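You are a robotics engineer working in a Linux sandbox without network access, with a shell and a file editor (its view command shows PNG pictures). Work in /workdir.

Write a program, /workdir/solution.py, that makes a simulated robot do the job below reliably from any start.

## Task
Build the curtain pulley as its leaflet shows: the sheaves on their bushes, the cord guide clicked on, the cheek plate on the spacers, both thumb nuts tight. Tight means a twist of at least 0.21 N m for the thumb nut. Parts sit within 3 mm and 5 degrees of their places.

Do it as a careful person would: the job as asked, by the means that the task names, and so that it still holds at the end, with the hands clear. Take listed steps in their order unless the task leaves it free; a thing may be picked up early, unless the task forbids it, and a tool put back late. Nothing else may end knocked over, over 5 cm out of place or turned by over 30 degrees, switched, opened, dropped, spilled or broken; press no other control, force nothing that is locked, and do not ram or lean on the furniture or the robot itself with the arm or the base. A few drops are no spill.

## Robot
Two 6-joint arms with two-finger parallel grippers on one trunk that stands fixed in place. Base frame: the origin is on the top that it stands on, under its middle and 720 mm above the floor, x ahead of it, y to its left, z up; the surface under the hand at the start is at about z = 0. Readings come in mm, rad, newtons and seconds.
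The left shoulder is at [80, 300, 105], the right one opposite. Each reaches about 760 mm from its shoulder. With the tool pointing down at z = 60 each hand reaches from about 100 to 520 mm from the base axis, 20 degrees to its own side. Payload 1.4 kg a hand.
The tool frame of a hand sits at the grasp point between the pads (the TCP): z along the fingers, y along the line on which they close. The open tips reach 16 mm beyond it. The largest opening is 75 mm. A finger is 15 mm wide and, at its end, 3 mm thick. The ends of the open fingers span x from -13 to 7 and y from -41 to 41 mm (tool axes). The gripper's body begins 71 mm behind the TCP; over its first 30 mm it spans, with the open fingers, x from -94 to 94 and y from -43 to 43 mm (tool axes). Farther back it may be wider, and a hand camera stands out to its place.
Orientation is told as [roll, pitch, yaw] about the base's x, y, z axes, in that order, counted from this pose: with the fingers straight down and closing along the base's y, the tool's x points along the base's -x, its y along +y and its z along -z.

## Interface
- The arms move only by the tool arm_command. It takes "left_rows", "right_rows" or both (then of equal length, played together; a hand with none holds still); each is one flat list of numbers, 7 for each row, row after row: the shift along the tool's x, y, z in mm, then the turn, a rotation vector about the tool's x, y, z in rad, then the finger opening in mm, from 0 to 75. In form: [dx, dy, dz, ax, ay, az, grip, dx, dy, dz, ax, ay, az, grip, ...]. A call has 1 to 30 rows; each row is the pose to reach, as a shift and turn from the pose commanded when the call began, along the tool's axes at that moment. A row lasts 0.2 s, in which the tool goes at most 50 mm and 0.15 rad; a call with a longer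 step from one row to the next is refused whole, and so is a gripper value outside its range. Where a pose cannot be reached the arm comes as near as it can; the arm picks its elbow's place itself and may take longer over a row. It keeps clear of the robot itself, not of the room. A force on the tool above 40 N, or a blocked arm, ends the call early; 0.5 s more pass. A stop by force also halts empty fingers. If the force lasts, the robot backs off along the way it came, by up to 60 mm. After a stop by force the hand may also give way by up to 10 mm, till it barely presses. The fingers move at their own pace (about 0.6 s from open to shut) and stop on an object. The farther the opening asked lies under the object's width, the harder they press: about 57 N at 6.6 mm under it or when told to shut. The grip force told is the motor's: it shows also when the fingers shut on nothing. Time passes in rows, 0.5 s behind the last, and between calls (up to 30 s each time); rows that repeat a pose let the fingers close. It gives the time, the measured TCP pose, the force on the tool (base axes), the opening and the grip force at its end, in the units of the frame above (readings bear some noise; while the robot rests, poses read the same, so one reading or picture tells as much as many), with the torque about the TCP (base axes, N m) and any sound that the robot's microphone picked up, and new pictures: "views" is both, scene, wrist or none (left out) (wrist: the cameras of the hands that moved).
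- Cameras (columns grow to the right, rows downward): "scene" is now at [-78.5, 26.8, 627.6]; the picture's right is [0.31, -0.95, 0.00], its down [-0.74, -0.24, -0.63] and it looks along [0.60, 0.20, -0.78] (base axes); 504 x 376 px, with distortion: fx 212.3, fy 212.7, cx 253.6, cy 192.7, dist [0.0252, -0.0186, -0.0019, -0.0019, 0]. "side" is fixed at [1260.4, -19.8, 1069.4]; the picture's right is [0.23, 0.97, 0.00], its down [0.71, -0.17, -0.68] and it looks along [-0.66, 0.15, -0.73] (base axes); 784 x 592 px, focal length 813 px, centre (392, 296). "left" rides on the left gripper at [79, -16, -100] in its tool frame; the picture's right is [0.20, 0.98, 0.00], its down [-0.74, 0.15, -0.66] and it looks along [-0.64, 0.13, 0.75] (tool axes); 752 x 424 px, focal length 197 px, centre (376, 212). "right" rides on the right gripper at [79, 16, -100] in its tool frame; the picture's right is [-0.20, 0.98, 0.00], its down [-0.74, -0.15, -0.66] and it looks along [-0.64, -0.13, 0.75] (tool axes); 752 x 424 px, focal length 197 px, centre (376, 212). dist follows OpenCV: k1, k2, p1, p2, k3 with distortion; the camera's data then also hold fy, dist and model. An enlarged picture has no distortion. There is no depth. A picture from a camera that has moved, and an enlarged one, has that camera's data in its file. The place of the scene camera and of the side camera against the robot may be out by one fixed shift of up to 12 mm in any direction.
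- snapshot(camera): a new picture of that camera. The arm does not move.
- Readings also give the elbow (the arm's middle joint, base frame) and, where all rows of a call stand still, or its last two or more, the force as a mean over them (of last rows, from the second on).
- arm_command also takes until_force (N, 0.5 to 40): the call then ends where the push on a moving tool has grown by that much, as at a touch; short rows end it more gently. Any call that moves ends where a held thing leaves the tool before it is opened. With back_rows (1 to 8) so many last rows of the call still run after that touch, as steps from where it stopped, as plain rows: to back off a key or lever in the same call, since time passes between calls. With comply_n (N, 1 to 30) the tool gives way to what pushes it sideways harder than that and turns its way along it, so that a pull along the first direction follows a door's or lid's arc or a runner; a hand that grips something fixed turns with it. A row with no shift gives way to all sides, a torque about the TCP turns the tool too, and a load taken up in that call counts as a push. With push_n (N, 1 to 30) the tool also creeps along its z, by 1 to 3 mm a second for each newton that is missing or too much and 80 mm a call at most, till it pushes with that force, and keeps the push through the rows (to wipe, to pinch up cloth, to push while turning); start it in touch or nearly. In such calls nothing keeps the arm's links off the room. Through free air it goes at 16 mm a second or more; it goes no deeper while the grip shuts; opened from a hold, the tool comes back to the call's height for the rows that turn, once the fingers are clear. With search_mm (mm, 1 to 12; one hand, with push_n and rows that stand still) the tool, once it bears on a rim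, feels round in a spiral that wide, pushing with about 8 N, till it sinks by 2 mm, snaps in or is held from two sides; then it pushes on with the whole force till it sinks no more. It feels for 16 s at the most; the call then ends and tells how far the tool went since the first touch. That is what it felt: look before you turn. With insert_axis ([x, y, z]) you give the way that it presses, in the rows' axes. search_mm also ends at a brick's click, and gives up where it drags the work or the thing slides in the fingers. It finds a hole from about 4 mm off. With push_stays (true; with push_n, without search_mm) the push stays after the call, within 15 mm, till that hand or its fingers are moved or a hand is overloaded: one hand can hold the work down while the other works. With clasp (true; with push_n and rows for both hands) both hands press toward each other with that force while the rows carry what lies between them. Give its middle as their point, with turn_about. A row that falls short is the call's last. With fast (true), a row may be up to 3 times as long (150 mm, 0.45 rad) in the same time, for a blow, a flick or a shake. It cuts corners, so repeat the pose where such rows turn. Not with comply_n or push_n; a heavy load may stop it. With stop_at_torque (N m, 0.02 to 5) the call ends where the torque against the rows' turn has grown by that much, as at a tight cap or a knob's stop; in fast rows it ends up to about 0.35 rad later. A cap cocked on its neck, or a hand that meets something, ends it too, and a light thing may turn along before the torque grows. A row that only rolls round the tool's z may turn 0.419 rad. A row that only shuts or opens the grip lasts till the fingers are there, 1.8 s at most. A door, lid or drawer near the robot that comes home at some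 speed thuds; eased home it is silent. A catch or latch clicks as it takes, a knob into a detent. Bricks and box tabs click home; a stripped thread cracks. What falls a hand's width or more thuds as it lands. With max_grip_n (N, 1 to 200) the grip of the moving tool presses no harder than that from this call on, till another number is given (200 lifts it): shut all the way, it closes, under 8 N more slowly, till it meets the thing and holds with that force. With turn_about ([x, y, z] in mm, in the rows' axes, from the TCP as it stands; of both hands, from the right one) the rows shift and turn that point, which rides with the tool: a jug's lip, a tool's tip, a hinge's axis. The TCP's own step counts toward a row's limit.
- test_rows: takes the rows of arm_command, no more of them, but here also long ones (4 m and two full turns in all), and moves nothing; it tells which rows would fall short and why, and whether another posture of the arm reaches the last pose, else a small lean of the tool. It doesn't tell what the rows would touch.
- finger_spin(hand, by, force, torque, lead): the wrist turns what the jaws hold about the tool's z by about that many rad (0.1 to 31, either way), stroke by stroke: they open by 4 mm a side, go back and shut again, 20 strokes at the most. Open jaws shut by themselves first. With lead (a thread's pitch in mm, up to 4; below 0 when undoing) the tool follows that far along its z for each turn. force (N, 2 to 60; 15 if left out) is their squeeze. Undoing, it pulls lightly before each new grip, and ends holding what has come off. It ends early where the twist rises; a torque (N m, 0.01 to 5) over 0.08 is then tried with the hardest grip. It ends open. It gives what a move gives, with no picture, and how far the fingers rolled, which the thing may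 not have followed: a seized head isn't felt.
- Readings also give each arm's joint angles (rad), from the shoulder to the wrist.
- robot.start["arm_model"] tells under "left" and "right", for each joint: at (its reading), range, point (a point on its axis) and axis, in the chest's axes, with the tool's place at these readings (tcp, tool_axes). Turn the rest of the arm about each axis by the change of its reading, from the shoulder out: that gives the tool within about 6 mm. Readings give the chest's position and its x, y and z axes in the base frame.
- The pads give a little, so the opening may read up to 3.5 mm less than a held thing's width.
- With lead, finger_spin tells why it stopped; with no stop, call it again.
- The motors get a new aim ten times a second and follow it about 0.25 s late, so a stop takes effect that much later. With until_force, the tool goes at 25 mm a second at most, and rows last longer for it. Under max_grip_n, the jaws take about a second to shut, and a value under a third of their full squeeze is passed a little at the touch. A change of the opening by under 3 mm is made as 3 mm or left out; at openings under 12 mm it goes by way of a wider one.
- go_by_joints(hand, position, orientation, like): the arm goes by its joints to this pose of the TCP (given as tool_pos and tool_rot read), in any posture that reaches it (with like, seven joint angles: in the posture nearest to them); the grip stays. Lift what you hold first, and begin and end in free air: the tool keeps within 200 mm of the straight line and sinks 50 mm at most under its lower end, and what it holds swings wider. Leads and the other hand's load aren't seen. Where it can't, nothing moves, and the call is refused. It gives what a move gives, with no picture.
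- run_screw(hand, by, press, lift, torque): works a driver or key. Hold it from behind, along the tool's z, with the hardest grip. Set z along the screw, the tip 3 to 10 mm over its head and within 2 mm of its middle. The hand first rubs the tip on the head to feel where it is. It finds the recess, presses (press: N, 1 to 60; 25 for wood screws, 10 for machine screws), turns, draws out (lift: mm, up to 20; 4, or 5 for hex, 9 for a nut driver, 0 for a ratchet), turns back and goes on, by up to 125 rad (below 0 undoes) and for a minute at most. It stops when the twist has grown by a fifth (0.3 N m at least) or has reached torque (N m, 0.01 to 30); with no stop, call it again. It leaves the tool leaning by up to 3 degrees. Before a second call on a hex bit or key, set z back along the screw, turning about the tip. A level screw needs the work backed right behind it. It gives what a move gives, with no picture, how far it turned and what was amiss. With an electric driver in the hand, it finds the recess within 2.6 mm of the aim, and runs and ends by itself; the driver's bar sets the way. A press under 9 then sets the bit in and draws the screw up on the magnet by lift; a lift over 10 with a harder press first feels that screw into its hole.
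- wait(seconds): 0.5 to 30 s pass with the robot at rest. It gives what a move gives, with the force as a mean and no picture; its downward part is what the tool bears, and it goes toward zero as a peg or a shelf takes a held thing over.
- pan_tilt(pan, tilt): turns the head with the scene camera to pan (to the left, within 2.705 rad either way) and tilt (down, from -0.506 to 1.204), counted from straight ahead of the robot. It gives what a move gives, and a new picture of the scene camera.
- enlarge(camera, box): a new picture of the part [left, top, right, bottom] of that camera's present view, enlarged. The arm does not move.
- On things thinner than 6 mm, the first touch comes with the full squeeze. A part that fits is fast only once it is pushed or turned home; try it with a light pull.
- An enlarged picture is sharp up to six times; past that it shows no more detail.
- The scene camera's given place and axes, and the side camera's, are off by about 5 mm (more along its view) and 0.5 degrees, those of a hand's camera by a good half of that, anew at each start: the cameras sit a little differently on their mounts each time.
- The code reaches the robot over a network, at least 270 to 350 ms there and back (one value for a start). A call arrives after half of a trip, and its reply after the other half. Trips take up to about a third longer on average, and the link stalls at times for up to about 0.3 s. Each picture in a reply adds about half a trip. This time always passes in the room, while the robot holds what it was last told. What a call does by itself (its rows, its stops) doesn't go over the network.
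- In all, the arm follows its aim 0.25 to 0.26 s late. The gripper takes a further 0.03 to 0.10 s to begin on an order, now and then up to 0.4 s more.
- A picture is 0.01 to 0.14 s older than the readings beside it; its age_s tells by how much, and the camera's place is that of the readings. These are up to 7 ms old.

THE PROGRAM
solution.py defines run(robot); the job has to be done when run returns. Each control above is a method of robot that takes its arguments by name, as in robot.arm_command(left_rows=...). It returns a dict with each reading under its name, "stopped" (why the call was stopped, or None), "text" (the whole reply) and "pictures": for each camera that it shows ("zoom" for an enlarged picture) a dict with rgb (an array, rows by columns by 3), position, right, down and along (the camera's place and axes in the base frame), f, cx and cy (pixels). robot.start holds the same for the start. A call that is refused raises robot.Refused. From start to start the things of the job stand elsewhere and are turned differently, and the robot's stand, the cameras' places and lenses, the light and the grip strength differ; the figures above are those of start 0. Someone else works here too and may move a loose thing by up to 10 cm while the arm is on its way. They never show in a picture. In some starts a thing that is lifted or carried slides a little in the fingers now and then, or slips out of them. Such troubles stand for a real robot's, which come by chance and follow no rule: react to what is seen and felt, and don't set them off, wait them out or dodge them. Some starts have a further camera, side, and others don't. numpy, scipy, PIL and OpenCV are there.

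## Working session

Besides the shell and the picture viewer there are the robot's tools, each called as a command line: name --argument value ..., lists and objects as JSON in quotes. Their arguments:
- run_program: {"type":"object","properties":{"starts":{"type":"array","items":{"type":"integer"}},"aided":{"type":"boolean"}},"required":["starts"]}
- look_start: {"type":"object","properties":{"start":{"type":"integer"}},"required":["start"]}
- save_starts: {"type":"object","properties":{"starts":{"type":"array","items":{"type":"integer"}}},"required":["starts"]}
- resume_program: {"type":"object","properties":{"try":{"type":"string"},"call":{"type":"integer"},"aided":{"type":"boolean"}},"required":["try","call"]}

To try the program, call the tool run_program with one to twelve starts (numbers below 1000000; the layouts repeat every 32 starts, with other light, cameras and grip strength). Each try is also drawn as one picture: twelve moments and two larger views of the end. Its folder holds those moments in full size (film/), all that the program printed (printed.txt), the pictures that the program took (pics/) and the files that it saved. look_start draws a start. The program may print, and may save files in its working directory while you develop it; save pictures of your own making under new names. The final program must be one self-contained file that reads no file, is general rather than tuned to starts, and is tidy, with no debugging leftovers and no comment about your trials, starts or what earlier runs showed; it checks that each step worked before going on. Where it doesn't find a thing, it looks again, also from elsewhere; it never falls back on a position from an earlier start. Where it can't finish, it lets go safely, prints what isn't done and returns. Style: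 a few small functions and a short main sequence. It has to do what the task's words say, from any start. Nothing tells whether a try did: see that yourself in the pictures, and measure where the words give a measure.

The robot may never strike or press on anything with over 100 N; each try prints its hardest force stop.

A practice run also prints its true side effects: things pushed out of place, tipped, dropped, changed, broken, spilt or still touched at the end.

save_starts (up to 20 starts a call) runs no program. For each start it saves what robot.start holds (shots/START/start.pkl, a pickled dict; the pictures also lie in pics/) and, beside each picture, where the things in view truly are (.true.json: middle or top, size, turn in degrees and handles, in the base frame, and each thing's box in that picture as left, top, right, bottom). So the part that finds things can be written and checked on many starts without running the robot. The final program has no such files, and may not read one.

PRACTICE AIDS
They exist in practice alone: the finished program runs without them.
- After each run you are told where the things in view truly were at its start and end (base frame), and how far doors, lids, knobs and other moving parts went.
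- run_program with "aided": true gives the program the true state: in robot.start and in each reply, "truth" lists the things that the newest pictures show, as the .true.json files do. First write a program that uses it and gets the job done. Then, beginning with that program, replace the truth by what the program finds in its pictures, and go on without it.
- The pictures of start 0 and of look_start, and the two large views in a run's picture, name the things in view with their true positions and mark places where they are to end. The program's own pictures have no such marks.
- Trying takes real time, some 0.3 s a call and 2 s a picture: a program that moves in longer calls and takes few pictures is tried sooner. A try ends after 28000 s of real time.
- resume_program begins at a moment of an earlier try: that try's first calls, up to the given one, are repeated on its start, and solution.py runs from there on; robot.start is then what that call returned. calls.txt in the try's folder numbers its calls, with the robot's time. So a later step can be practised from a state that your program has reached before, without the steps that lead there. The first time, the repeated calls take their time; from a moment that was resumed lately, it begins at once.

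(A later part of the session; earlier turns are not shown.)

```bash
cd /workdir && cat src/a_base.py src/b_kin.py src/c_vision.py src/d_things.py
```

```text
import collections
import copy
import functools
import itertools

import cv2
import numpy as np
from scipy.optimize import least_squares
from scipy.spatial import ConvexHull
from scipy.spatial.transform import Rotation

EX, EY, EZ = np.eye(3)
DOWN = np.diag([-1.0, 1.0, -1.0])


def turn(vector):
    return cv2.Rodrigues(np.asarray(vector, float))[0]


def turn_of(matrix):
    return Rotation.from_matrix(matrix[:3, :3]).as_rotvec()


def pose(place=(0, 0, 0), axes=np.eye(3)):
    T = np.eye(4)
    T[:3, :3], T[:3, 3] = axes, place
    return T


def inv(T):
    return pose(-T[:3, :3].T @ T[:3, 3], T[:3, :3].T)


def apply(T, points):
    return np.asarray(points, float) @ T[:3, :3].T + T[:3, 3]


def shifted(T, shift):
    return pose(T[:3, 3] + shift, T[:3, :3])


def norm(v):
    return np.linalg.norm(v, axis=-1)


def unit(v):
    return v / np.maximum(norm(v), 1e-9)[..., None]


def blend(A, B, s):
    return pose(A[:3, 3] + s * (B[:3, 3] - A[:3, 3]), A[:3, :3] @ turn(s * turn_of(inv(A) @ B)))


def yawed(angle, place=(0, 0, 0)):
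    return pose(place, turn(EZ * angle))


def heading(T):
    return np.arctan2(T[1, 0], T[0, 0])


SHOULDER, UPPER, FORE, FORE_BEND, WRIST, HAND, CRANK = (20.0, 105.0), 264.0, 252.2, 0.240, 73.9, 166.4, 44.2
LIMITS = np.array([[-2.5, 2.5], [-1.53, 2.05], [0.3, 3.05], [-1.53, 1.53], [-1.53, 1.53], [-2.05, 2.05]])


def links(side, q):
    """Poses of the six links and, last, of the tool, for joint angles in this program's own convention."""
    steps = [((60, 300 * side, 0), EZ * q[0]), ((SHOULDER[0], 0, SHOULDER[1]), EY * q[1]),
             ((0, 0, UPPER), EY * (q[2] - FORE_BEND)), ((0, 0, FORE), EY * (q[3] + FORE_BEND)),
             ((0, 0, WRIST), EX * q[4]), ((0, 0, 0), EZ * q[5]), ((CRANK, 0, HAND), (0, 0, 0))]
    chain = [np.eye(4)]
    for place, vector in steps:
        chain.append(chain[-1] @ pose(place, turn(vector)))
    return chain[1:]


def joints(side, T):
    """Joint angles that put the tool at T; beyond the arm's length, those of the stretched arm."""
    w = apply(T, (-CRANK, 0, -HAND)) - (60, 300 * side, 0)
    yaw = np.arctan2(w[1], w[0])
    R = turn(-EZ * yaw) @ T[:3, :3]
    pitch, lean = np.arctan2(R[0, 2], R[2, 2]) % (2 * np.pi), -np.arcsin(np.clip(R[1, 2], -1, 1))
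    roll = np.arctan2(R[1, 0], R[1, 1])
    x, z = np.hypot(w[0], w[1]) - SHOULDER[0] - WRIST * np.sin(pitch), w[2] - SHOULDER[1] - WRIST * np.cos(pitch)
    cosine = (x * x + z * z - UPPER ** 2 - FORE ** 2) / (2 * UPPER * FORE)
    bend = np.arccos(np.clip(cosine, -1, 1))
    shoulder = np.arctan2(x, z) - np.arctan2(FORE * np.sin(bend), UPPER + FORE * np.cos(bend))
    return np.array([yaw, shoulder, bend + FORE_BEND, pitch - shoulder - bend - FORE_BEND, lean, roll])


class Shape:
    """A rigid thing: turned bodies along its z, boxes, drawn lines such as rims, and rods and hulls without edges."""

    def __init__(self, turned=(), boxes=(), lines=(), rods=(), hulls=(), step=1.5):
        self.rods, self.sides, lines = list(rods), [], list(lines)
        hulls = list(hulls) + [corners(*box) for box in boxes]
        self.hulls = [np.unique(ConvexHull(hull).equations.round(6), axis=0) for hull in hulls]
        for (x, y), profile in turned:
            lines += [circle((x, y, z), r) for r, z in profile]
            for (r0, z0), (r1, z1) in zip(profile, profile[1:]):
                if z1 > z0:
                    self.rods.append((x, y, min(r0, r1), z0, z1))
                if z1 > z0 and r0 == r1:
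                    self.sides += [(x, y, z, r0) for z in np.arange(z0 + step / 2, z1, step)]
        for (x0, y0, z0), (x1, y1, z1) in boxes:
            ring = [(x0, y0), (x1, y0), (x1, y1), (x0, y1), (x0, y0)]
            lines += [[(x, y, z) for x, y in ring] for z in (z0, z1)]
            lines += [[(x, y, z0), (x, y, z1)] for x, y in ring[:4]]
        points, ways = [], []
        for line in lines:
            for a, b in zip(np.array(line, float), np.array(line, float)[1:]):
                n = int(norm(b - a) / (2 * step)) + 1
                points += [a + (b - a) * (k + 0.5) / n for k in range(n)]
                ways += [unit(b - a)] * n
        self.points, self.ways, self.sides = np.reshape(points, (-1, 3)), np.reshape(ways, (-1, 3)), np.reshape(self.sides, (-1, 4))
        self.radius = max(norm(p) for p in itertools.chain(points, *hulls, [(x, y, z) for x, y, _, _, z in self.rods]))

    def edges(self, eye):
        """Points and directions of all edges, with the limbs of the round bodies as seen from eye."""
        toward = eye[:2] - self.sides[:, :2]
        angle, spread = np.arctan2(toward[:, 1], toward[:, 0]), np.arccos(np.minimum(self.sides[:, 3] / norm(toward), 1))
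        limbs = [self.sides[:, :3] + self.sides[:, 3:] * np.c_[np.cos(a), np.sin(a), 0 * a]
                 for a in (angle + spread, angle - spread)]
        return np.vstack([self.points] + limbs), np.vstack([self.ways, np.tile(EZ, (2 * len(angle), 1))])

    def hides(self, points, eye, grow=-0.12):
        """Which points lie behind or within this shape, seen from eye."""
        ray = eye - points
        ray[np.abs(ray) < 1e-6] = 1e-6
        hidden = np.zeros(len(points), bool)
        for faces in self.hulls:
            rate = ray @ faces[:, :3].T + 1e-9
            cut = (grow - points @ faces[:, :3].T - faces[:, 3]) / rate
            hidden |= np.where(rate < 0, cut, 0).max(1, initial=0) < np.where(rate > 0, cut, 1).min(1, initial=1)
        flat = (ray[:, :2] ** 2).sum(1)
        for x, y, r, z0, z1 in self.rods:
            a, b = (z0 - grow - points[:, 2]) / ray[:, 2], (z1 + grow - points[:, 2]) / ray[:, 2]
            first, last = np.maximum(np.minimum(a, b), 0), np.minimum(np.maximum(a, b), 1)
            off = points[:, :2] - (x, y)
            nearest = np.clip(-(off * ray[:, :2]).sum(1) / flat, first, last)
            hidden |= (first < last) & (norm(off + nearest[:, None] * ray[:, :2]) < r + grow)
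        return hidden

    def distance(self, points):
        """How far each point lies outside this shape, at least."""
        x, y, r, z0, z1 = np.reshape(self.rods, (-1, 5, 1)).transpose(1, 0, 2)
        rods = np.maximum(np.hypot(points[:, 0] - x, points[:, 1] - y) - r, np.maximum(z0 - points[:, 2], points[:, 2] - z1))
        return np.vstack([rods] + [(points @ faces[:, :3].T + faces[:, 3]).max(1) for faces in self.hulls]).min(0)


def corners(low, high):
    return list(itertools.product(*zip(low, high)))


def circle(centre, radius, u=EX, v=EY):
    n = int(np.clip(radius * 4, 24, 80))
    angle = np.linspace(0, 2 * np.pi, n + 1)[:, None]
    return np.array(centre) + (u * np.cos(angle) + v * np.sin(angle)) * radius / np.cos(np.pi / n)


class View:
    """A picture without distortion and the pose of its camera."""

    def __init__(self, picture, camera=None):
        self.rgb, self.f, self.centre = picture["rgb"], picture["f"], np.array([picture["cx"], picture["cy"]]) - 0.5
        self.told = pose(picture["position"], np.c_[picture["right"], picture["down"], picture["along"]])
        self.camera = self.told if camera is None else camera
        self.image = cv2.GaussianBlur(np.sqrt(self.rgb.astype(np.float32) + 8) * 22, (0, 0), 0.7)
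        self.size = np.array(self.rgb.shape[1::-1])

    def around(self, place, radius):
        """The part of the picture that shows a ball around a place."""
        middle, half = self.project(place), radius * self.f / max(apply(inv(self.camera), place)[2], 20) * 1.3 + 12
        low = np.clip(middle - half, 0, self.size - 24).astype(int)
        high = np.clip(middle + half, low + 24, self.size).astype(int)
        part = copy.copy(self)
        part.rgb, part.image = self.rgb[low[1]:high[1], low[0]:high[0]], self.image[low[1]:high[1], low[0]:high[0]]
        part.centre, part.size = self.centre - low, high - low
        return part

    def project(self, points):
        p = apply(inv(self.camera), points)
        return p[..., :2] / np.maximum(p[..., 2:], 1e-3) * self.f + self.centre

    def ray(self, pixels):
        p = (np.asarray(pixels, float) - self.centre) / self.f
        return np.concatenate([p, np.ones_like(p[..., :1])], -1) @ self.camera[:3, :3].T

    def on_level(self, pixels, z):
        ray = self.ray(pixels)
        return self.camera[:3, 3] + ray * (z - self.camera[2, 3]) / ray[..., 2:]

    def within(self, pixels, border=2):
        return np.all((pixels > border) & (pixels < self.size - 1 - border), -1)

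    def sample(self, pixels, image=None):
        p = np.asarray(pixels, np.float32).reshape(len(pixels), -1, 2)
        values = cv2.remap(self.image if image is None else image, p, None, cv2.INTER_LINEAR, None, cv2.BORDER_REPLICATE)
        return values.reshape(np.shape(pixels)[:-1] + (-1,))

    def outline(self, shape, T, others=()):
        """The edge points of a shape at T that this view shows: their places, pixels and normals in the picture."""
        eye = self.camera[:3, 3]
        points, ways = shape.edges(apply(inv(T), eye))
        seen = ~shape.hides(points, apply(inv(T), eye))
        points, ways = apply(T, points[seen]), ways[seen] @ T[:3, :3].T
        seen = self.within(self.project(points))
        for other, U in others:
            seen &= ~other.hides(apply(inv(U), points), apply(inv(U), eye), 0.3)
        pixels = self.project(points[seen])
        way = unit(self.project(points[seen] + 0.1 * ways[seen]) - pixels)
        return points[seen], pixels, np.c_[-way[:, 1], way[:, 0]]

    def edge_offsets(self, pixels, normals, reach):
        """How far along each normal the likeliest edge lies, and how clear it is from 0 to 1."""
        step = max(0.5, reach / 16)
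        offsets = np.arange(-reach - 2 * step, reach + 2.1 * step, step)
        line = pixels[:, None] + offsets[:, None] * normals[:, None]
        way = np.c_[normals[:, 1], -normals[:, 0]][:, None]
        profile = sum(self.sample(line + s * way) for s in (-1.5, 0, 1.5)) / 3
        slope = norm(profile[:, 2:] - profile[:, :-2]) / (2 * step) / np.sqrt(3)
        before, here, after = slope[:, :-2], slope[:, 1:-1], slope[:, 2:]
        clear = here / (here + 6) * (here >= before) * (here > after)
        k = np.argmax(clear * np.exp(-0.7 * (offsets[2:-2] / reach) ** 2), 1)
        before, here, after, clear = (a[np.arange(len(k)), k] for a in (before, here, after, clear))
        between = 0.5 * (before - after) / np.minimum(before - 2 * here + after, -1e-6)
        return offsets[2:-2][k] + np.clip(between, -1, 1) * step, clear


def refine(views, shape, T, spread, others=(), reach=4.0, prior=None):
    """Fit a shape's pose to the edges in the views.

    spread: how far the pose may lie from prior, as three shifts and three turns in the shape's own axes.
    Returns the pose, the share of the outline that lies on edges, and the information matrix of the fit.
    """
    prior = T if prior is None else prior
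    stiff = np.diag(1 / np.square(spread))
    for shrink in (1, 1, 0.6, 0.35, 0.2, 0.1, 0, 0):
        rows, gaps, weights, widths = [], [], [], []
        for view in views:
            points, pixels, normals = view.outline(shape, T, others)
            if len(points) < 8:
                continue
            scale = view.f / norm(points - view.camera[:3, 3]).mean()
            width = max(2.0, reach * shrink * scale)
            gap, clear = view.edge_offsets(pixels, normals, width)
            slope = np.stack([((view.project(points + 0.01 * axis) - pixels) * normals).sum(1) * 100
                              for axis in T[:3, :3].T], 1)
            rows.append(np.c_[slope, np.cross(apply(inv(T), points), slope)])
            gaps.append(gap)
            weights.append(clear)
            widths.append(np.full(len(gap), width))
        if not rows:
            return T, 0.0, np.zeros((6, 6))
        J, gap, clear, width = (np.concatenate(a) for a in (rows, gaps, weights, widths))
        back = inv(T) @ prior
        change = np.zeros(6)
        for narrow in (0.6, 0.4, 0.3, 0.3):
            weight = clear ** 2 / (1 + ((gap - J @ change) / (narrow * width)) ** 2) ** 2 / (0.5 * width) ** 2
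            information = J.T @ (J * weight[:, None])
            change = np.linalg.solve(information + stiff, J.T @ (gap * weight) + stiff @ np.r_[back[:3, 3], turn_of(back)])
        T = T @ pose(change[:3], turn(change[3:]))
    return T, float(np.mean((np.abs(gap - J @ change) < 1.2) * np.minimum(clear * 2, 1))), information


def edge_maps(view, shrink):
    """How clear an edge is at each place of the shrunken picture, for each of twelve directions of its normal."""
    small = cv2.GaussianBlur(cv2.resize(view.image, None, fx=1 / shrink, fy=1 / shrink, interpolation=cv2.INTER_AREA), (0, 0), 0.6)
    gx, gy = cv2.Sobel(small, -1, 1, 0) / 8, cv2.Sobel(small, -1, 0, 1) / 8
    xx, yy, xy = (gx * gx).mean(2), (gy * gy).mean(2), (gx * gy).mean(2)
    strength, angle = np.sqrt(xx + yy), 0.5 * np.arctan2(2 * xy, xx - yy)
    maps = []
    for k in range(12):
        clear = strength / (strength + 8) * np.cos(angle - k * np.pi / 12) ** 8
        maps.append(cv2.GaussianBlur(clear - cv2.blur(clear, (7, 7)) * 0.7, (0, 0), 0.7).astype(np.float32))
    return maps


def seek(view, shape, guesses, radius, others=(), level=False, keep=3):
    """The poses, best first, at which a shape's outline matches the picture within radius of the guesses.

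    The shape is shifted across the line of sight, or with level, at its height.
    """
    eye, start = view.camera[:3, 3], guesses[0][:3, 3]
    scale = view.f / max(apply(inv(view.camera), start)[2], 20)
    extent = np.ptp(shape.points, axis=0).max()
    shrink = max(1.0, scale * max(0.6, extent / 150))
    maps, reach = edge_maps(view, shrink), int(radius * scale / shrink) + 1
    maps = [np.pad(m, reach + 1) for m in maps]
    falloff = 1 - 0.25 * (np.mgrid[-reach:reach + 1, -reach:reach + 1] ** 2).sum(0) / reach ** 2
    found = []
    for T in guesses:
        _, pixels, normals = view.outline(shape, T, others)
        if len(pixels) < 12:
            continue
        every = len(pixels) // 250 + 1
        cells = np.rint((pixels[::every] + 0.5) / shrink - 0.5).astype(int) + 1
        kinds = np.rint(np.arctan2(normals[::every, 1], normals[::every, 0]) * 12 / np.pi).astype(int) % 12
        score = sum(maps[k][v:v + 2 * reach + 1, u:u + 2 * reach + 1] for k, (u, v) in zip(kinds, cells))
        score = score * falloff / len(cells)
        for _ in range(keep):
            v, u = np.unravel_index(np.argmax(score), score.shape)
            middle = apply(T, shape.points.mean(0))
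            pixel = view.project(middle) + (np.array([u, v]) - reach) * shrink
            place = view.on_level(pixel, middle[2]) if level else eye + unit(view.ray(pixel)) * norm(middle - eye)
            found.append((score[v, u], shifted(T, place - middle)))
            score[max(v - 3, 0):v + 4, max(u - 3, 0):u + 4] = -1
    return [T for _, T in sorted(found, key=lambda f: -f[0])[:keep]]


def star(z):
    angle = np.linspace(0, 2 * np.pi, 73)
    radius = 13.87 + 1.71 * np.cos(6 * angle)
    return np.c_[radius * np.cos(angle), radius * np.sin(angle), np.full(73, z)]


def resting(height, *tilts, about=EY):
    """Poses in which a part rests on the top, each given by its tilt in degrees and the height of its middle."""
    return [pose((0, 0, z), turn(about * np.radians(tilt))) @ pose((0, 0, -height / 2)) for tilt, z in tilts]


STUDS, AXLES, PEGS, DECK = 92.0, 41.0, (42.0, -53.0), 8.0
FRAME = Shape(
    [((s * x, y), [(r, DECK), (r, top - bevel), (r - 1, top)]) for s in (-1, 1)
     for x, y, r, top, bevel in ((STUDS, 0, 4, 58, 2), (AXLES, 0, 5, 40, 1), (*PEGS, 3, 22, 1))],
    [((-109.7, -67.8, 2), (109.7, 66, 7.8)), ((-109.7, 60.1, 7.8), (109.7, 66, 41.6))])
LEAN = pose(axes=turn(EX * np.radians(62)))
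LEAFLET = Shape(
    lines=[apply(LEAN, [(u, v, 0) for u, v in outline + outline[:1]]) for outline in (
        [(-210, 3), (210, 3), (210, 300), (-210, 300)], [(45, 13), (157, 13), (157, 83), (45, 83)],
        [(-124, 91), (-44, 66), (-44, 50), (-68, 14), (-159, 43), (-130, 70)])],
    hulls=[[(x, y, z) for x in (-210, 210) for y, z in ((0, 0), (141, 265), (146, 265), (5, 0))],
           [(x, y, z) for x in (-140, 140) for y, z in ((5, 0), (112, 200), (193, 0))],
           corners((-210, 5, 0), (210, 193, 3))], step=3)
REST = Shape(hulls=[corners((s * 60, -27.5, 0), (s * 77.5, 27.5, 16)) for s in (-1, 1)])
MAST = Shape(rods=[(0, 0, 45, 0, 110), (0, 0, 22, 110, 700)])
SHEAVE = Shape([((0, 0), [(28.5, 0.55), (28.5, 3.45)]), ((0, 0), [(28.5, 14.5), (28.5, 17.4), (27.9, 18)])],
               lines=[circle((0, 0, 18), 10.35)], rods=[(0, 0, 22, 1, 17)], step=0.8)

# period: the turn about its z after which a part looks the same, 0 if round; tips: how far over its underside the
# fingertips hold it; rests: the ways in which it may lie, the one in which it is laid out first.
Kind = collections.namedtuple("Kind", "name shape colour size period tips rests")
BUSH = Kind("bush", Shape([((0, 0), [(13, 0.5), (13, 2.6)]), ((0, 0), [(9, 3), (9, 23.4)])],
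                          lines=[circle((0, 0, z), 5.5) for z in (0.5, 23.4)], step=0.6),
            "bronze", (26, 18, 24), 0, 8, resting(24, (0, 12), (79, 11), (180, 12)))
RED = Kind("red sheave", SHEAVE, "red", (57, 57, 18), 0, 2, resting(18, (0, 9)))
WHITE = RED._replace(name="white sheave", colour="pale")
SPACER = Kind("spacer", Shape([((0, 0), [(8.45, 0), (9, 0.6), (9, 23.4), (8.45, 24)])],
                              lines=[circle((0, 0, z), 5.05) for z in (0, 24)], step=0.6),
              "pale", (18, 18, 24), 0, 7, resting(24, (0, 12), (90, 9)))
GUIDE = Kind("cord guide", Shape(
    boxes=[((-52, -8.9, 0.1), (52, 8.9, 21.9))],
    lines=[circle((x, y, 11), 4.1, EX, EZ) for x in (-13, 13) for y in (-8.9, 8.9)]
    + [circle((x, 0, z), 3.6) for x in (-PEGS[0], PEGS[0]) for z in (0.1, 21.9)], step=0.8),
    "blue", (104, 18, 22), np.pi, 6, resting(22, (90, 9), (0, 11), about=EX))
PLATE = Kind("cheek plate", Shape(
    boxes=[((-110, -18.9, 0), (110, 18.9, 6))],
    lines=[circle((s * x, 0, z), r) for s in (-1, 1) for x, r in ((AXLES, 6), (STUDS, 4.95)) for z in (0, 6)]),
    "pale", (220, 38, 6), np.pi, -4, resting(6, (0, 19), (0, 3)))
NUT = Kind("thumb nut", Shape([((0, 0), [(8.5, 0.2), (8.5, 6)])], lines=[star(6.4), star(17.6)]
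                              + [circle((0, 0, z), 4.7) for z in (0.2, 17.6)], rods=[(0, 0, 13.2, 6.4, 17.6)], step=0.6),
           "yellow", (31, 28, 18), np.pi / 3, 4, resting(18, (0, 9), (180, 9), (90, 13.7)))

# place: where the part's underside ends up on the frame; entry: the height at which it meets its pins.
Seat = collections.namedtuple("Seat", "kind place entry")
STEPS = ([Seat(BUSH, (x, 0, DECK), 40) for x in (-AXLES, AXLES)]
         + [Seat(kind, (x, 0, 11), 32) for kind, x in ((RED, -AXLES), (WHITE, AXLES))]
         + [Seat(SPACER, (x, 0, DECK), 58) for x in (-STUDS, STUDS)]
         + [Seat(GUIDE, (0, PEGS[1], DECK), 22), Seat(PLATE, (0, 0, 32), 58)]
         + [Seat(NUT, (x, 0, 38), 58) for x in (-STUDS, STUDS)])
```

```bash
cd /workdir && cat src/e_find.py src/f_arm.py
```

```text
FLAT, LOOSE = [15, 15, 15, 0.01, 0.01, 0.1], [30, 30, 30, 0.1, 0.1, 0.1]


def stitch(tiles):
    """One picture from enlarged parts of the same view."""
    f = np.mean([t["f"] for t in tiles])
    corners = np.array([(np.array([(0, 0), t["rgb"].shape[1::-1]]) - (t["cx"], t["cy"])) * f / t["f"] for t in tiles])
    low = corners[:, 0].min(0)
    size = tuple((corners[:, 1].max(0) - low).astype(int))
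    total, weights = np.zeros(size[::-1] + (3,), np.float32), np.full(size[::-1], 1e-3, np.float32)
    for tile, (corner, _) in zip(tiles, corners):
        k = f / tile["f"]
        move = np.c_[np.eye(2) * k, corner - low + (k - 1) / 2]
        ramps = [np.minimum(np.arange(n), np.arange(n)[::-1]) for n in tile["rgb"].shape[:2]]
        weight = cv2.warpAffine(np.minimum.outer(*ramps).astype(np.float32), move, size)
        total += cv2.warpAffine(tile["rgb"], move, size, flags=cv2.INTER_CUBIC) * weight[..., None]
        weights += weight
    return dict(tiles[0], rgb=(total / weights[..., None] + 0.5).astype(np.uint8), f=f, cx=-low[0], cy=-low[1])


def colour_masks(view):
    """Where the picture has each of the parts' colours, judged against the wood of the top."""
    logs = np.log(cv2.GaussianBlur(view.rgb, (0, 0), 0.8).astype(np.float32) + 10)
    tones = np.dstack([logs[..., 0] - logs[..., 1], logs[..., 2] - logs[..., 1], logs.mean(2)])
    some = tones[::5, ::5].reshape(-1, 3)
    warmth = some[:, 0] - some[:, 1]
    wood = np.median(some[warmth > 0.6 * np.percentile(warmth, 90)], 0)
    red, blue, light = np.moveaxis(tones - wood, 2, 0)
    plain = (blue > 0.14) & (blue < 0.45) & (red < -0.06)
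    return {"red": (red > 0.35) & (blue > -0.05), "blue": (blue > 0.5) & (red < -0.25),
            "yellow": (blue < -0.2) & (red < 0.15), "bronze": (blue < -0.22) & (red > 0.02),
            "pale": plain & (light > -0.05), "dark": plain & (light < -0.05)}


def blobs(view, mask, height, width, count, others=()):
    """The places at a height where a patch of that width stands out from its surroundings in a mask."""
    step = max(1.5, width / 10)
    grid = np.stack(np.meshgrid(np.arange(-120, 880, step), np.arange(-720, 720, step), [height]), -1)[:, :, 0]
    pixels = view.project(grid)
    plan = view.sample(pixels, mask.astype(np.float32))[..., 0] * view.within(pixels)
    score = cv2.GaussianBlur(plan, (0, 0), 0.35 * width / step) - cv2.GaussianBlur(plan, (0, 0), 0.9 * width / step)
    span = int(width / step) | 1
    peaks = (score == cv2.dilate(score, np.ones((span, span)))) & (score > 0.03)
    places = grid[peaks][np.argsort(-score[peaks])]
    for other, U in others:
        places = places[~other.hides(apply(inv(U), places), apply(inv(U), view.camera[:3, 3]), 2)]
    return places[:count]


def best_fit(view, shape, guesses, radius, spread=FLAT, others=(), level=True, reach=2.5, keep=3):
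    """The pose near the guesses at which a shape fits best, its score and its information matrix."""
    middle = apply(guesses[0], shape.points.mean(0))
    part = view.around(middle, radius + norm(shape.points - shape.points.mean(0)).max())
    fits = [refine([part], shape, T, spread, others, reach) for T in seek(part, shape, guesses, radius, others, level, keep)]
    return max(fits, key=lambda fit: fit[1], default=(guesses[0], 0.0, np.zeros((6, 6))))


def find_frame(view, masks):
    fits = [best_fit(view, FRAME, [yawed(a, place * (1, 1, 0)) for a in np.radians(np.arange(0, 360, 4))], 50, reach=4)
            for place in blobs(view, masks["dark"], DECK, 130, 3)]
    T, score, _ = max(fits, key=lambda fit: fit[1], default=(None, 0, None))
    return T if score > 0.6 else None


def find_leaflet(view, masks):
    fits = []
    for place in blobs(view, masks["pale"], 130, 250, 4):
        facing = np.arctan2(place[1], place[0]) - np.pi / 2
        guesses = [yawed(facing + a, place * (1, 1, 0)) @ pose((x, -70, 0))
                   for x in (0, -110, 110) for a in np.radians(np.arange(-75, 76, 3))]
        fits.append(best_fit(view, LEAFLET, guesses, 90, [30, 30, 5, 0.01, 0.01, 0.1], reach=12, keep=5))
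    T, score, _ = max(fits, key=lambda fit: fit[1], default=(None, 0, None))
    return T, score


def find_parts(view, masks, kind, others, fallen=False):
    """Poses and scores, best first, of the parts of a kind that stand, or with fallen, that lie any way."""
    found = []
    top = apply(kind.rests[0], kind.shape.points)[:, 2].max()
    for place in blobs(view, masks[kind.colour], top, kind.size[1], 12 if kind.colour == "pale" else 5, others):
        if any(norm(T[:2, 3] - place[:2]) < kind.size[0] / 2 and score > 0.75 for T, score in found):
            continue
        fits = []
        for rest in kind.rests if fallen else kind.rests[:1]:
            period = kind.period if abs(rest[2, 2]) > 0.99 else 2 * np.pi
            angles = np.arange(0, period + 0.01, min(0.2, 12 / kind.size[0]))
            guesses = [yawed(a, place * (1, 1, 0)) @ rest for a in angles]
            spread = np.r_[[5] * 3, np.maximum(np.abs(rest[2, :3]) * 0.2, 0.01)]
            fits.append(best_fit(view, kind.shape, guesses, 0.45 * kind.size[0] + 8, spread, others, keep=2))
        T, score, _ = max(fits, key=lambda fit: fit[1])
        hull = np.zeros(view.size[::-1], np.uint8)
        cv2.fillConvexPoly(hull, cv2.convexHull(view.project(apply(T, kind.shape.points)).astype(np.int32)), 1)
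        if masks[kind.colour][hull > 0].sum() > 0.15 * hull.sum():
            found.append((T, score))
    found.sort(key=lambda fit: -fit[1])
    return [(T, score) for k, (T, score) in enumerate(found)
            if all(norm(T[:2, 3] - U[:2, 3]) > kind.size[1] * 0.8 for U, _ in found[:k])]


OPEN = 75.0
FINGER = np.array([(-62, -61, 28), (-12.9, -26.5, 7.8), (15.2, -7.7, 3.1)])  # z, back edge's x and thickness
ARM_BALLS = ([(1, 0, 0, z, 48) for z in np.linspace(40, UPPER, 6)]
             + [(2, -58 * s, 0, FORE - 238 * s, 46) for s in np.linspace(0, 1, 7)]
             + [(3, 0, 0, 70, 40), (3, -45, 0, 70, 40), (5, 0, 0, 35, 37), (5, 0, 0, 62, 37)]
             + [(6, x, y, -84, 20) for x in (-78, -55, -32, -10) for y in (-28, 0, 28)])


@functools.lru_cache(None)
def hand_shape(gap):
    """The gripper at an opening, in the tool's frame."""
    lines, hulls = [], [corners((-94, -45, -130), (6, 45, -62))]
    for flip in ((1, 1, 1), (1, -1, 1)):
        slices = [corners((back, 0, z), (5.6, thickness, z)) for z, back, thickness in FINGER]
        edges = [(5.2, 3.2, 14.4), (5.7, 7.75, -12.9), (5.9, 22.9, -49)], [(5.2, 0.2, 15.3), (-7.7, 0, 14), (-46, 0, -41)]
        lines += [(edge + EY * gap / 2) * flip for edge in edges]
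        hulls += [(a + b + EY * gap / 2) * flip for a, b in zip(slices, slices[1:])]
    return Shape(lines=lines, hulls=hulls, step=0.5)


@functools.lru_cache(None)
def body_balls(side, gap):
    """Balls that fill an arm, each as its link, its place on that link and its radius."""
    balls = ARM_BALLS + [(6, 79 - 16 * k, (3 * k - 16) * side, -100 - 5 * k, 10 if k else 19) for k in range(5)]
    for z in (13.7, 10, 5, -1, -8, -16, -26, -38, -52):
        back, r = np.interp(z, FINGER[:, 0], FINGER[:, 1]), np.interp(z, FINGER[:, 0], FINGER[:, 2]) / 2
        balls += [(6, x, s * (gap / 2 + r), z, r) for s in (-1, 1) for x in np.linspace(back + r, 5.6 - r, 4)]
    return np.array(balls)


class Arm:
    """An arm with its hand camera. Poses are true ones: errors holds how they differ from the readings."""

    def __init__(self, robot, name):
        self.robot, self.name, self.side = robot, name, 1 if name == "left" else -1
        self.reply, self.lens = robot.start, View(robot.start["pictures"][name])
        self.told_mount = self.mount = inv(self.reading()) @ self.lens.told
        self.errors, self.tuned = np.zeros(18), False
        self.aim, self.gap, self.load = self.reading(), OPEN, None

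    def value(self, name):
        return np.array(self.reply[f"{self.name}_{name}"])

    def reading(self):
        return pose(self.value("tool_pos"), Rotation.from_euler("xyz", self.value("tool_rot")).as_matrix() @ DOWN)

    def angles(self):
        return joints(self.side, self.reading())

    def offsets(self, errors):
        """The errors as joint offsets, a move of the arm's foot and a move of the tool."""
        foot = pose((60, 300 * self.side, 0))
        return (errors[:6], foot @ pose(errors[6:9], turn(errors[9:12])) @ inv(foot),
                pose(errors[12:15], turn(errors[15:])))

    def chain(self, q, errors=None):
        bias, foot, tip = self.offsets(self.errors if errors is None else errors)
        chain = foot @ np.array(links(self.side, q + bias))
        chain[-1] = chain[-1] @ tip
        return chain

    def tool(self):
        return self.chain(self.angles())[-1]

    def solve(self, T):
        bias, foot, tip = self.offsets(self.errors)
        return joints(self.side, inv(foot) @ T @ inv(tip)) - bias

    def follow(self, path, pace=1.0, touching=False, **options):
        """Go through a list of joint angles, by straight lines of the tool. Returns why the arm stopped, if it did.

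        The way is counted from where the tool is, or with touching, from where it was last told to be, so that the
        soft arm pushes by as much as the goal lies beyond what it touches.
        """
        poses = [self.aim if touching else self.reading()]
        for q in path:
            A, B = poses[-1], links(self.side, q)[-1]
            count = int(max(norm(B[:3, 3] - A[:3, 3]) / 45, norm(turn_of(inv(A) @ B)) / 0.135) / pace) + 1
            poses += [blend(A, B, (k + 1) / count) for k in range(count)]
        for first in range(1, len(poses), 30):
            steps = [inv(poses[first - 1]) @ T for T in poses[first:first + 30]]
            rows = [float(x) for D in steps for x in (*D[:3, 3], *turn_of(D), self.gap)]
            self.reply = self.robot.arm_command(**{f"{self.name}_rows": rows}, **options)
            if self.reply["stopped"]:
                self.aim = self.reading()
                return self.reply["stopped"]
        self.aim = poses[-1]
        return None

    def push(self, *poses, pace=0.1):
        return self.follow([self.solve(T) for T in poses], pace, touching=True)

    def move(self, T, within=None, **options):
        """Move straight to a pose; with within, go on correcting until the tool is that near."""
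        for _ in range(4):
            stopped = self.follow([self.solve(T)], **options)
            if stopped or within is None or norm(self.tool()[:3, 3] - T[:3, 3]) < within:
                break
        return stopped

    def grip(self, gap):
        self.gap = float(min(gap, OPEN))
        self.follow([joints(self.side, self.aim)] * 2, touching=True)
        return self.value("finger_gap")

    def hand(self):
        """The gripper's shape and pose as it hides things."""
        return hand_shape(round(float(self.value("finger_gap")), 1)), self.tool()

    def look(self, place, radius):
        """An enlarged view from the hand's camera of a ball around a place."""
        self.lens.camera = self.tool() @ self.mount
        reach = radius * self.lens.f / norm(place - self.lens.camera[:3, 3])
        half = self.lens.size / 2 * np.clip(reach * 2 / self.lens.size[1], 1 / 6, 1)
        middle = np.clip(self.lens.project(place), half, self.lens.size - half)
        box = [int(a) for a in (*(middle - half), *(middle + half))]
        return View(self.robot.enlarge(camera=self.name, box=box)["pictures"]["zoom"], self.lens.camera)
```

```bash
cd /workdir && cat src/g_plan.py src/h_work.py
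```

```text
TILTS = (0, 10, -10, 20, -20, 28, -28, 35, -35, 42, -42, 48, -48)


class Failure(Exception):
    """A step did not work out."""


class Thing:
    """A part that stands at stance (a place on the top and a heading) in one of its rests, or sits in a seat."""

    def __init__(self, kind, stance, rest, seat=None):
        self.kind, self.stance, self.rest, self.seat = kind, stance, rest, seat

    @property
    def T(self):
        return self.stance @ self.rest


def levelled(T):
    return yawed(heading(T), T[:3, 3] * (1, 1, 0))


def alike(kind):
    """The turns about its z that leave a part looking the same."""
    return [yawed(a) for a in np.arange(0, 2 * np.pi - 0.01, kind.period or np.pi / 12)]


def in_range(q, margin=0.03):
    return np.all((q > LIMITS[:, 0] + margin) & (q < LIMITS[:, 1] - margin))


def clearance(arm, q, obstacles, gap, load=None):
    """How far the arm at q, and the load (a shape and its pose in the hand), stay from the top and the obstacles."""
    balls, chain = body_balls(arm.side, round(gap)), arm.chain(q)
    frames = chain[balls[:, 0].astype(int)]
    points, radii = np.einsum("nij,nj->ni", frames[:, :3, :3], balls[:, 1:4]) + frames[:, :3, 3], balls[:, 4]
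    tips, outer = (radii < 4), balls[:, 0] > 2
    room = min(40, (points[:, 2] - radii + 10 * tips).min(),
               (norm(points - apply(chain[0], (0, 0, 70))) - radii - 75)[outer].min())
    if load:
        carried = apply(chain[-1] @ load[1], load[0].points[::len(load[0].points) // 40])
        points, radii = np.vstack([points, carried]), np.r_[radii, np.zeros(len(carried))]
        room = min(room, carried[:, 2].min())
    for shape, T in obstacles:
        local = apply(inv(T), points)
        if (norm(local) - radii).min() < shape.radius + room:
            room = min(room, (shape.distance(local) - radii).min())
    return room


def route(arm, goal, obstacles):
    """Joint angles that lead round the obstacles to a goal, with more room the farther the hand is from both ends."""
    start, rng = arm.angles(), np.random.default_rng(0)
    ends = [(q, clearance(arm, q, obstacles, arm.gap, arm.load) - 1) for q in (start, goal)]

    def between(a, b, step):
        return np.linspace(a, b, int(np.abs(b - a).max() / step) + 2)[1:]

    def free(a, b):
        return all(in_range(q, -0.03) and clearance(arm, q, obstacles, arm.gap, arm.load)
                   >= min(25, *(room + 50 * np.abs(q - end).max() for end, room in ends))
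                   for q in rng.permutation(between(a, b, 0.035)))

    def raised(q, by):
        return q - np.array([0, 0.4, 0.7, -0.3, 0, 0]) * by

    trees = [[[q]] + [[q, raised(q, by)] for by in (0.15, 0.3, 0.6) if free(q, raised(q, by))] for q in (start, goal)]
    pairs = sorted(itertools.product(*trees), key=lambda pair: len(pair[0]) + len(pair[1]))
    for attempt in range(1500):
        for out, back in pairs:
            if free(out[-1], back[-1]):
                path = out + back[::-1]
                return [q for a, b in zip(path, path[1:]) for q in between(a, b, 0.09)]
        aim = np.clip(start + (goal - start) * rng.random() + rng.normal(0, 0.5, 6), *LIMITS.T)
        grown, other = trees[attempt % 2], trees[1 - attempt % 2]
        near = min(grown, key=lambda branch: norm(branch[-1] - aim))
        new, pairs = near + [near[-1] + (aim - near[-1]) * min(1, 0.6 / norm(aim - near[-1]))], []
        if free(near[-1], new[-1]):
            grown.append(new)
            pairs = [(new, min(other, key=lambda branch: norm(branch[-1] - new[-1])))[::-1 if attempt % 2 else 1]]
    raise Failure("no free way for the arm")


def tool_axes(tilt, lean=0):
    """The tool closing along y, tilted about that line with its fingers toward x, and leaning out of it (degrees)."""
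    return turn(-EY * np.radians(tilt)) @ turn(EX * np.radians(lean)) @ DOWN


def width_of(kind, rest):
    return kind.size[1] if abs(rest[1, 1]) > 0.7 else kind.size[2]


def holds(thing):
    """The ways to hold a thing: a cost, and the thing's pose in the hand."""
    kind, rest = thing.kind, thing.rest
    middle, floor = apply(rest, (0, 0, kind.size[2] / 2)), apply(rest, kind.shape.points)[:, 2].min()
    upright = rest[2, 2] > 0.99
    tips = max(floor + kind.tips, 1.5) if upright else 3
    for tilt, half_turn in itertools.product(TILTS, (0,) if upright else (0, np.pi)):
        axes = turn(EZ * half_turn) @ tool_axes(tilt)
        lowest = (np.array([(5.2, 0, 15.4), (-7.7, 0, 14.2)]) @ axes[2]).min()
        place = middle - axes @ (-2, 0, 7)
        place[2] = tips - lowest
        yield abs(tilt) / 5, inv(pose(place, axes)) @ rest


def best_pose(arm, poses, obstacles, gap, lift):
    """The cheapest of the tool poses that the arm can come down to from lift above: its cost and the pose."""
    options = []
    for T in poses:
        ends = [arm.solve(shifted(T, EZ * z)) for z in (0, lift)]
        if all(in_range(q) for q in ends):
            slack = min(min((q - LIMITS[:, 0]).min(), (LIMITS[:, 1] - q).min()) for q in ends)
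            options.append((20 * max(0.2 - slack, 0) + abs(ends[0][5]) * 0.5, T, ends))
    best = (np.inf, None)
    for cost, T, ends in sorted(options, key=lambda option: option[0]):
        if cost < best[0]:
            room = min(clearance(arm, q, obstacles, gap) for q in ends)
            cost += 30 / (room + 1) - 30 / 11 if room < 10 else 0
            best = (cost, T) if room > 0.5 and cost < best[0] else best
    return best


PARKED = np.array([1.9, 0.25, 1.45, 1.4, 0, 0])
HOVER = 35.0


class Bench:
    """The arms and all that is known of the things round them."""

    def __init__(self, robot):
        self.robot, self.arms = robot, [Arm(robot, name) for name in ("left", "right")]
        self.frame, self.fixtures, self.things = None, [(MAST, np.eye(4))], []

    def parts(self, *without):
        return [(t.kind.shape, t.T) for t in self.things if t not in without]

    def obstacles(self, *without):
        return self.fixtures + [(FRAME, self.frame)] + self.parts(*without)

    def park(self, arm):
        goal = PARKED * (arm.side, 1, 1, 1, 1, 1)
        if np.abs(arm.angles() - goal).max() > 0.15:
            arm.follow(route(arm, goal, self.obstacles()))

    def travel(self, arm, T, *without):
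        for other in self.arms:
            if other is not arm:
                self.park(other)
        stopped = arm.follow(route(arm, arm.solve(T), self.obstacles(*without)))
        if stopped:
            raise Failure(f"the {arm.name} arm was stopped: {stopped}")


def frame_viewpoints(bench, arm, count):
    """Tool poses, far apart and in a short round, from which the hand's camera sees most of the frame."""
    rng, options, lens = np.random.default_rng(1), [], copy.copy(arm.lens)
    for _ in range(3000):
        place = bench.frame[:3, 3] + rng.uniform((-160, -200, 125), (120, 200, 190))
        T = pose(place, turn(EZ * rng.uniform(-np.pi, np.pi)) @ tool_axes(*rng.uniform((-15, -25), (40, 25))))
        lens.camera, q = T @ arm.mount, arm.solve(T)
        off = np.abs(lens.project(bench.frame[:3, 3]) - lens.centre + (0, 45))
        if in_range(q, 0.1) and np.all(off < (70, 45)) and clearance(arm, q, bench.obstacles(), OPEN) > 35:
            options.append((q, T))
    chosen = [min(options, key=lambda option: norm(option[1][:2, 3] - bench.frame[:2, 3]))]
    while len(chosen) < count:
        chosen.append(max(options, key=lambda option: min(norm((option[0] - q) * (2, 1, 1, 1, 1, 0.5)) for q, _ in chosen)))
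    return [T for _, T in chosen[:1] + sorted(chosen[1:], key=lambda option: option[0][5])]


def fit_errors(arm, sightings):
    """The arm's errors that best explain where the tool truly was at some joint angles."""
    spread = np.repeat([0.04, 0.04, 12, 0.015, 0.7, 0.004], 3)

    def misfit(x):
        gaps = [inv(T) @ arm.chain(q, x * spread)[-1] for q, T in sightings]
        return np.concatenate([np.r_[D[:3, 3] / 0.5, turn_of(D) / 0.002] for D in gaps] + [x])

    return least_squares(misfit, arm.errors / spread, loss="soft_l1", f_scale=2).x * spread


def tune(bench, arm):
    """Learn where the camera sits from a look at the fingers, and the arm's errors from looks at the frame."""
    arm.grip(OPEN)
    looks, mounts, sightings, rng = [], [], [], np.random.default_rng(2)
    for T in frame_viewpoints(bench, arm, 6):
        bench.travel(arm, T)
        shape, tool = arm.hand()
        if len(mounts) < 2:
            view = arm.look(apply(tool, (0, 0, -5)), 58)
            seen, score, _ = best_fit(view, shape, [tool], 12, [5, 5, 5, 0.003, 0.003, 0.003], level=False)
            mounts.append((score, inv(seen) @ view.camera))
            arm.mount = max(mounts, key=lambda mount: mount[0])[1]
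        looks.append((arm.angles(), arm.look(bench.frame[:3, 3], 135)))
        sightings = []
        for q, view in looks:
            tool = arm.chain(q)[-1]
            view.camera = tool @ arm.mount
            others = [(shape, tool)] + bench.parts()
            F, score, _ = refine([view], FRAME, bench.frame, LOOSE, others, 6)
            if score < 0.8:
                guesses = [bench.frame @ pose(axes=turn(v)) for v in rng.normal(0, 0.04, (40, 3))]
                F, score, _ = best_fit(view, FRAME, guesses, 70, LOOSE, others, level=False, reach=8, keep=6)
            if score > 0.78:
                sightings.append((q, bench.frame @ inv(F) @ tool))
        arm.errors = fit_errors(arm, sightings)
    if len(sightings) < 4:
        raise Failure(f"the {arm.name} hand's camera did not make out the frame")
    arm.tuned = True


def stances(thing):
    """The stances in which the thing looks just as it does."""
    if abs(thing.rest[2, 2]) > 0.99:
        return [thing.stance @ S for S in alike(thing.kind)]
    return [thing.stance]


def plan_carry(bench, thing, goals, lift):
    """The cheapest way to carry a thing to one of some poses: its cost, the arm, the hold and both tool poses."""
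    obstacles, width = bench.obstacles(thing), width_of(thing.kind, thing.rest)
    best = (np.inf, None, None, None, None)
    for (cost, hold), arm in itertools.product(holds(thing), bench.arms):
        if cost < best[0]:
            fetch, start = best_pose(arm, [S @ thing.rest @ inv(hold) for S in stances(thing)], obstacles, min(width + 18, OPEN), HOVER)
            if cost + fetch < best[0]:
                bring, end = best_pose(arm, [T @ inv(hold) for T in goals], obstacles, width + 8, lift)
                best = min(best, (cost + fetch + bring, arm, hold, start, end), key=lambda plan: plan[0])
    return best


def pick(bench, arm, thing, hold, start):
    """Look at a thing from close by, grip it and lift it."""
    kind, width = thing.kind, width_of(thing.kind, thing.rest)
    arm.grip(width + 18)
    bench.travel(arm, shifted(start, EZ * HOVER))
    guess = start @ hold
    view = arm.look(apply(guess, (0, 0, kind.size[2] / 2)), kind.size[0] * 0.45 + 14)
    guesses = [guess @ inv(thing.rest) @ yawed(a) @ thing.rest for a in (np.linspace(-0.5, 0.5, 9) if kind is NUT else [0])]
    spread = np.r_[4, 4, 4, np.maximum(np.abs(thing.rest[2, :3]) * 0.1 * bool(kind.period), 0.008)]
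    T, score, _ = best_fit(view, kind.shape, guesses, 14, spread, [arm.hand()] + bench.obstacles(thing), level=False)
    if score < 0.6:
        raise Failure(f"the {kind.name} is not where it was")
    thing.stance = levelled(T @ inv(thing.rest))
    target = shifted(thing.T, EZ * (T[2, 3] - thing.T[2, 3])) @ inv(hold)
    for height, within in ((22, 1.5), (8, None), (0, 1.0)):
        arm.move(shifted(target, EZ * height), within)
    arm.grip(0)
    gripped = inv(arm.tool()) @ target @ hold
    arm.load = (kind.shape, shifted(gripped, -EY * apply(gripped, (0, 0, kind.size[2] / 2))[1]))
    arm.move(shifted(target, EZ * HOVER))
    if abs(arm.value("finger_gap") - width + 1) > 4:
        raise Failure(f"the {kind.name} is not in the hand")


def sight(bench, arm, thing, seat):
    """Measure the held part's pose in the hand, and the frame's pose."""
    kind, hand = thing.kind, arm.hand()
    held = hand[1] @ arm.load[1]
    views = [arm.look(apply(held, (0, 0, 0)), kind.size[0] * 0.35 + 20), arm.look(apply(bench.frame, seat.place), 80)]
    behind = [(FRAME, bench.frame)] + bench.parts(thing)
    held, score, _ = refine(views[:1], kind.shape, held, [3, 0.7, 3, 0.01, 0.05, 0.01], [hand] + behind, 2.5)
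    if score < 0.55:
        raise Failure(f"the {kind.name} is not seen in the hand")
    arm.load = (kind.shape, inv(hand[1]) @ held)
    frame, score, _ = refine(views, FRAME, bench.frame, [4, 4, 4, 0.02, 0.02, 0.02], [hand, (kind.shape, held)] + behind[1:], 3)
    if score < 0.55:
        raise Failure("the frame is not where it was")
    return frame


def press(arm, T, force):
    """Go down to a pose, and where the tool is held up, push with up to that force. Returns how far it falls short."""
    free, wound = arm.value("contact_force")[2], 0.0
    while True:
        before = arm.tool()
        step = min(before[2, 3] - T[2, 3] + 1.5, 8)
        arm.move(shifted(before, -EZ * step), pace=0.1)
        short = arm.tool()[2, 3] - T[2, 3]
        wound += step - (before[2, 3] - arm.tool()[2, 3])
        if short < 0.5 or arm.value("contact_force")[2] - free > force or wound > 2.2 * force:
            break
    if wound > 4:
        arm.move(shifted(arm.tool(), EZ * (wound - 2)))
    return short


def feel(arm, T):
    """Feel round for the pins where the held part bears on them. Returns how far the tool then falls short of a pose."""
    down = arm.tool()[:3, :3].T @ -EZ
    arm.follow([arm.angles()] * 3, push_n=8, search_mm=4, insert_axis=down.tolist())
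    return arm.tool()[2, 3] - T[2, 3]


def insert(bench, arm, thing, seat, end):
    """Line the held part up over its pins by sight, and slide it down them."""
    local = inv(bench.frame) @ end @ arm.load[1]
    local = yawed(heading(local) if not thing.kind.period else np.round(heading(local) / thing.kind.period) * thing.kind.period, seat.place)
    drop = seat.entry - seat.place[2]
    bench.travel(arm, bench.frame @ shifted(local, EZ * (drop + 16)) @ inv(arm.load[1]), thing)
    for attempt in range(3):
        for height in (8, 3):
            goal = sight(bench, arm, thing, seat) @ local @ inv(arm.load[1])
            arm.move(shifted(goal, EZ * (drop + height)), 0.5)
        started = shifted(goal, EZ * (drop - 6))
        if press(arm, started, 6) < 2.5 or feel(arm, started) < 2.5:
            return goal
        arm.move(shifted(goal, EZ * (drop + 12)), 2)
    raise Failure(f"the {thing.kind.name} did not go on")


def let_go(arm, lift):
    arm.grip(arm.value("finger_gap") + 10)
    arm.load = None
    arm.move(shifted(arm.tool(), EZ * lift), 4)
```

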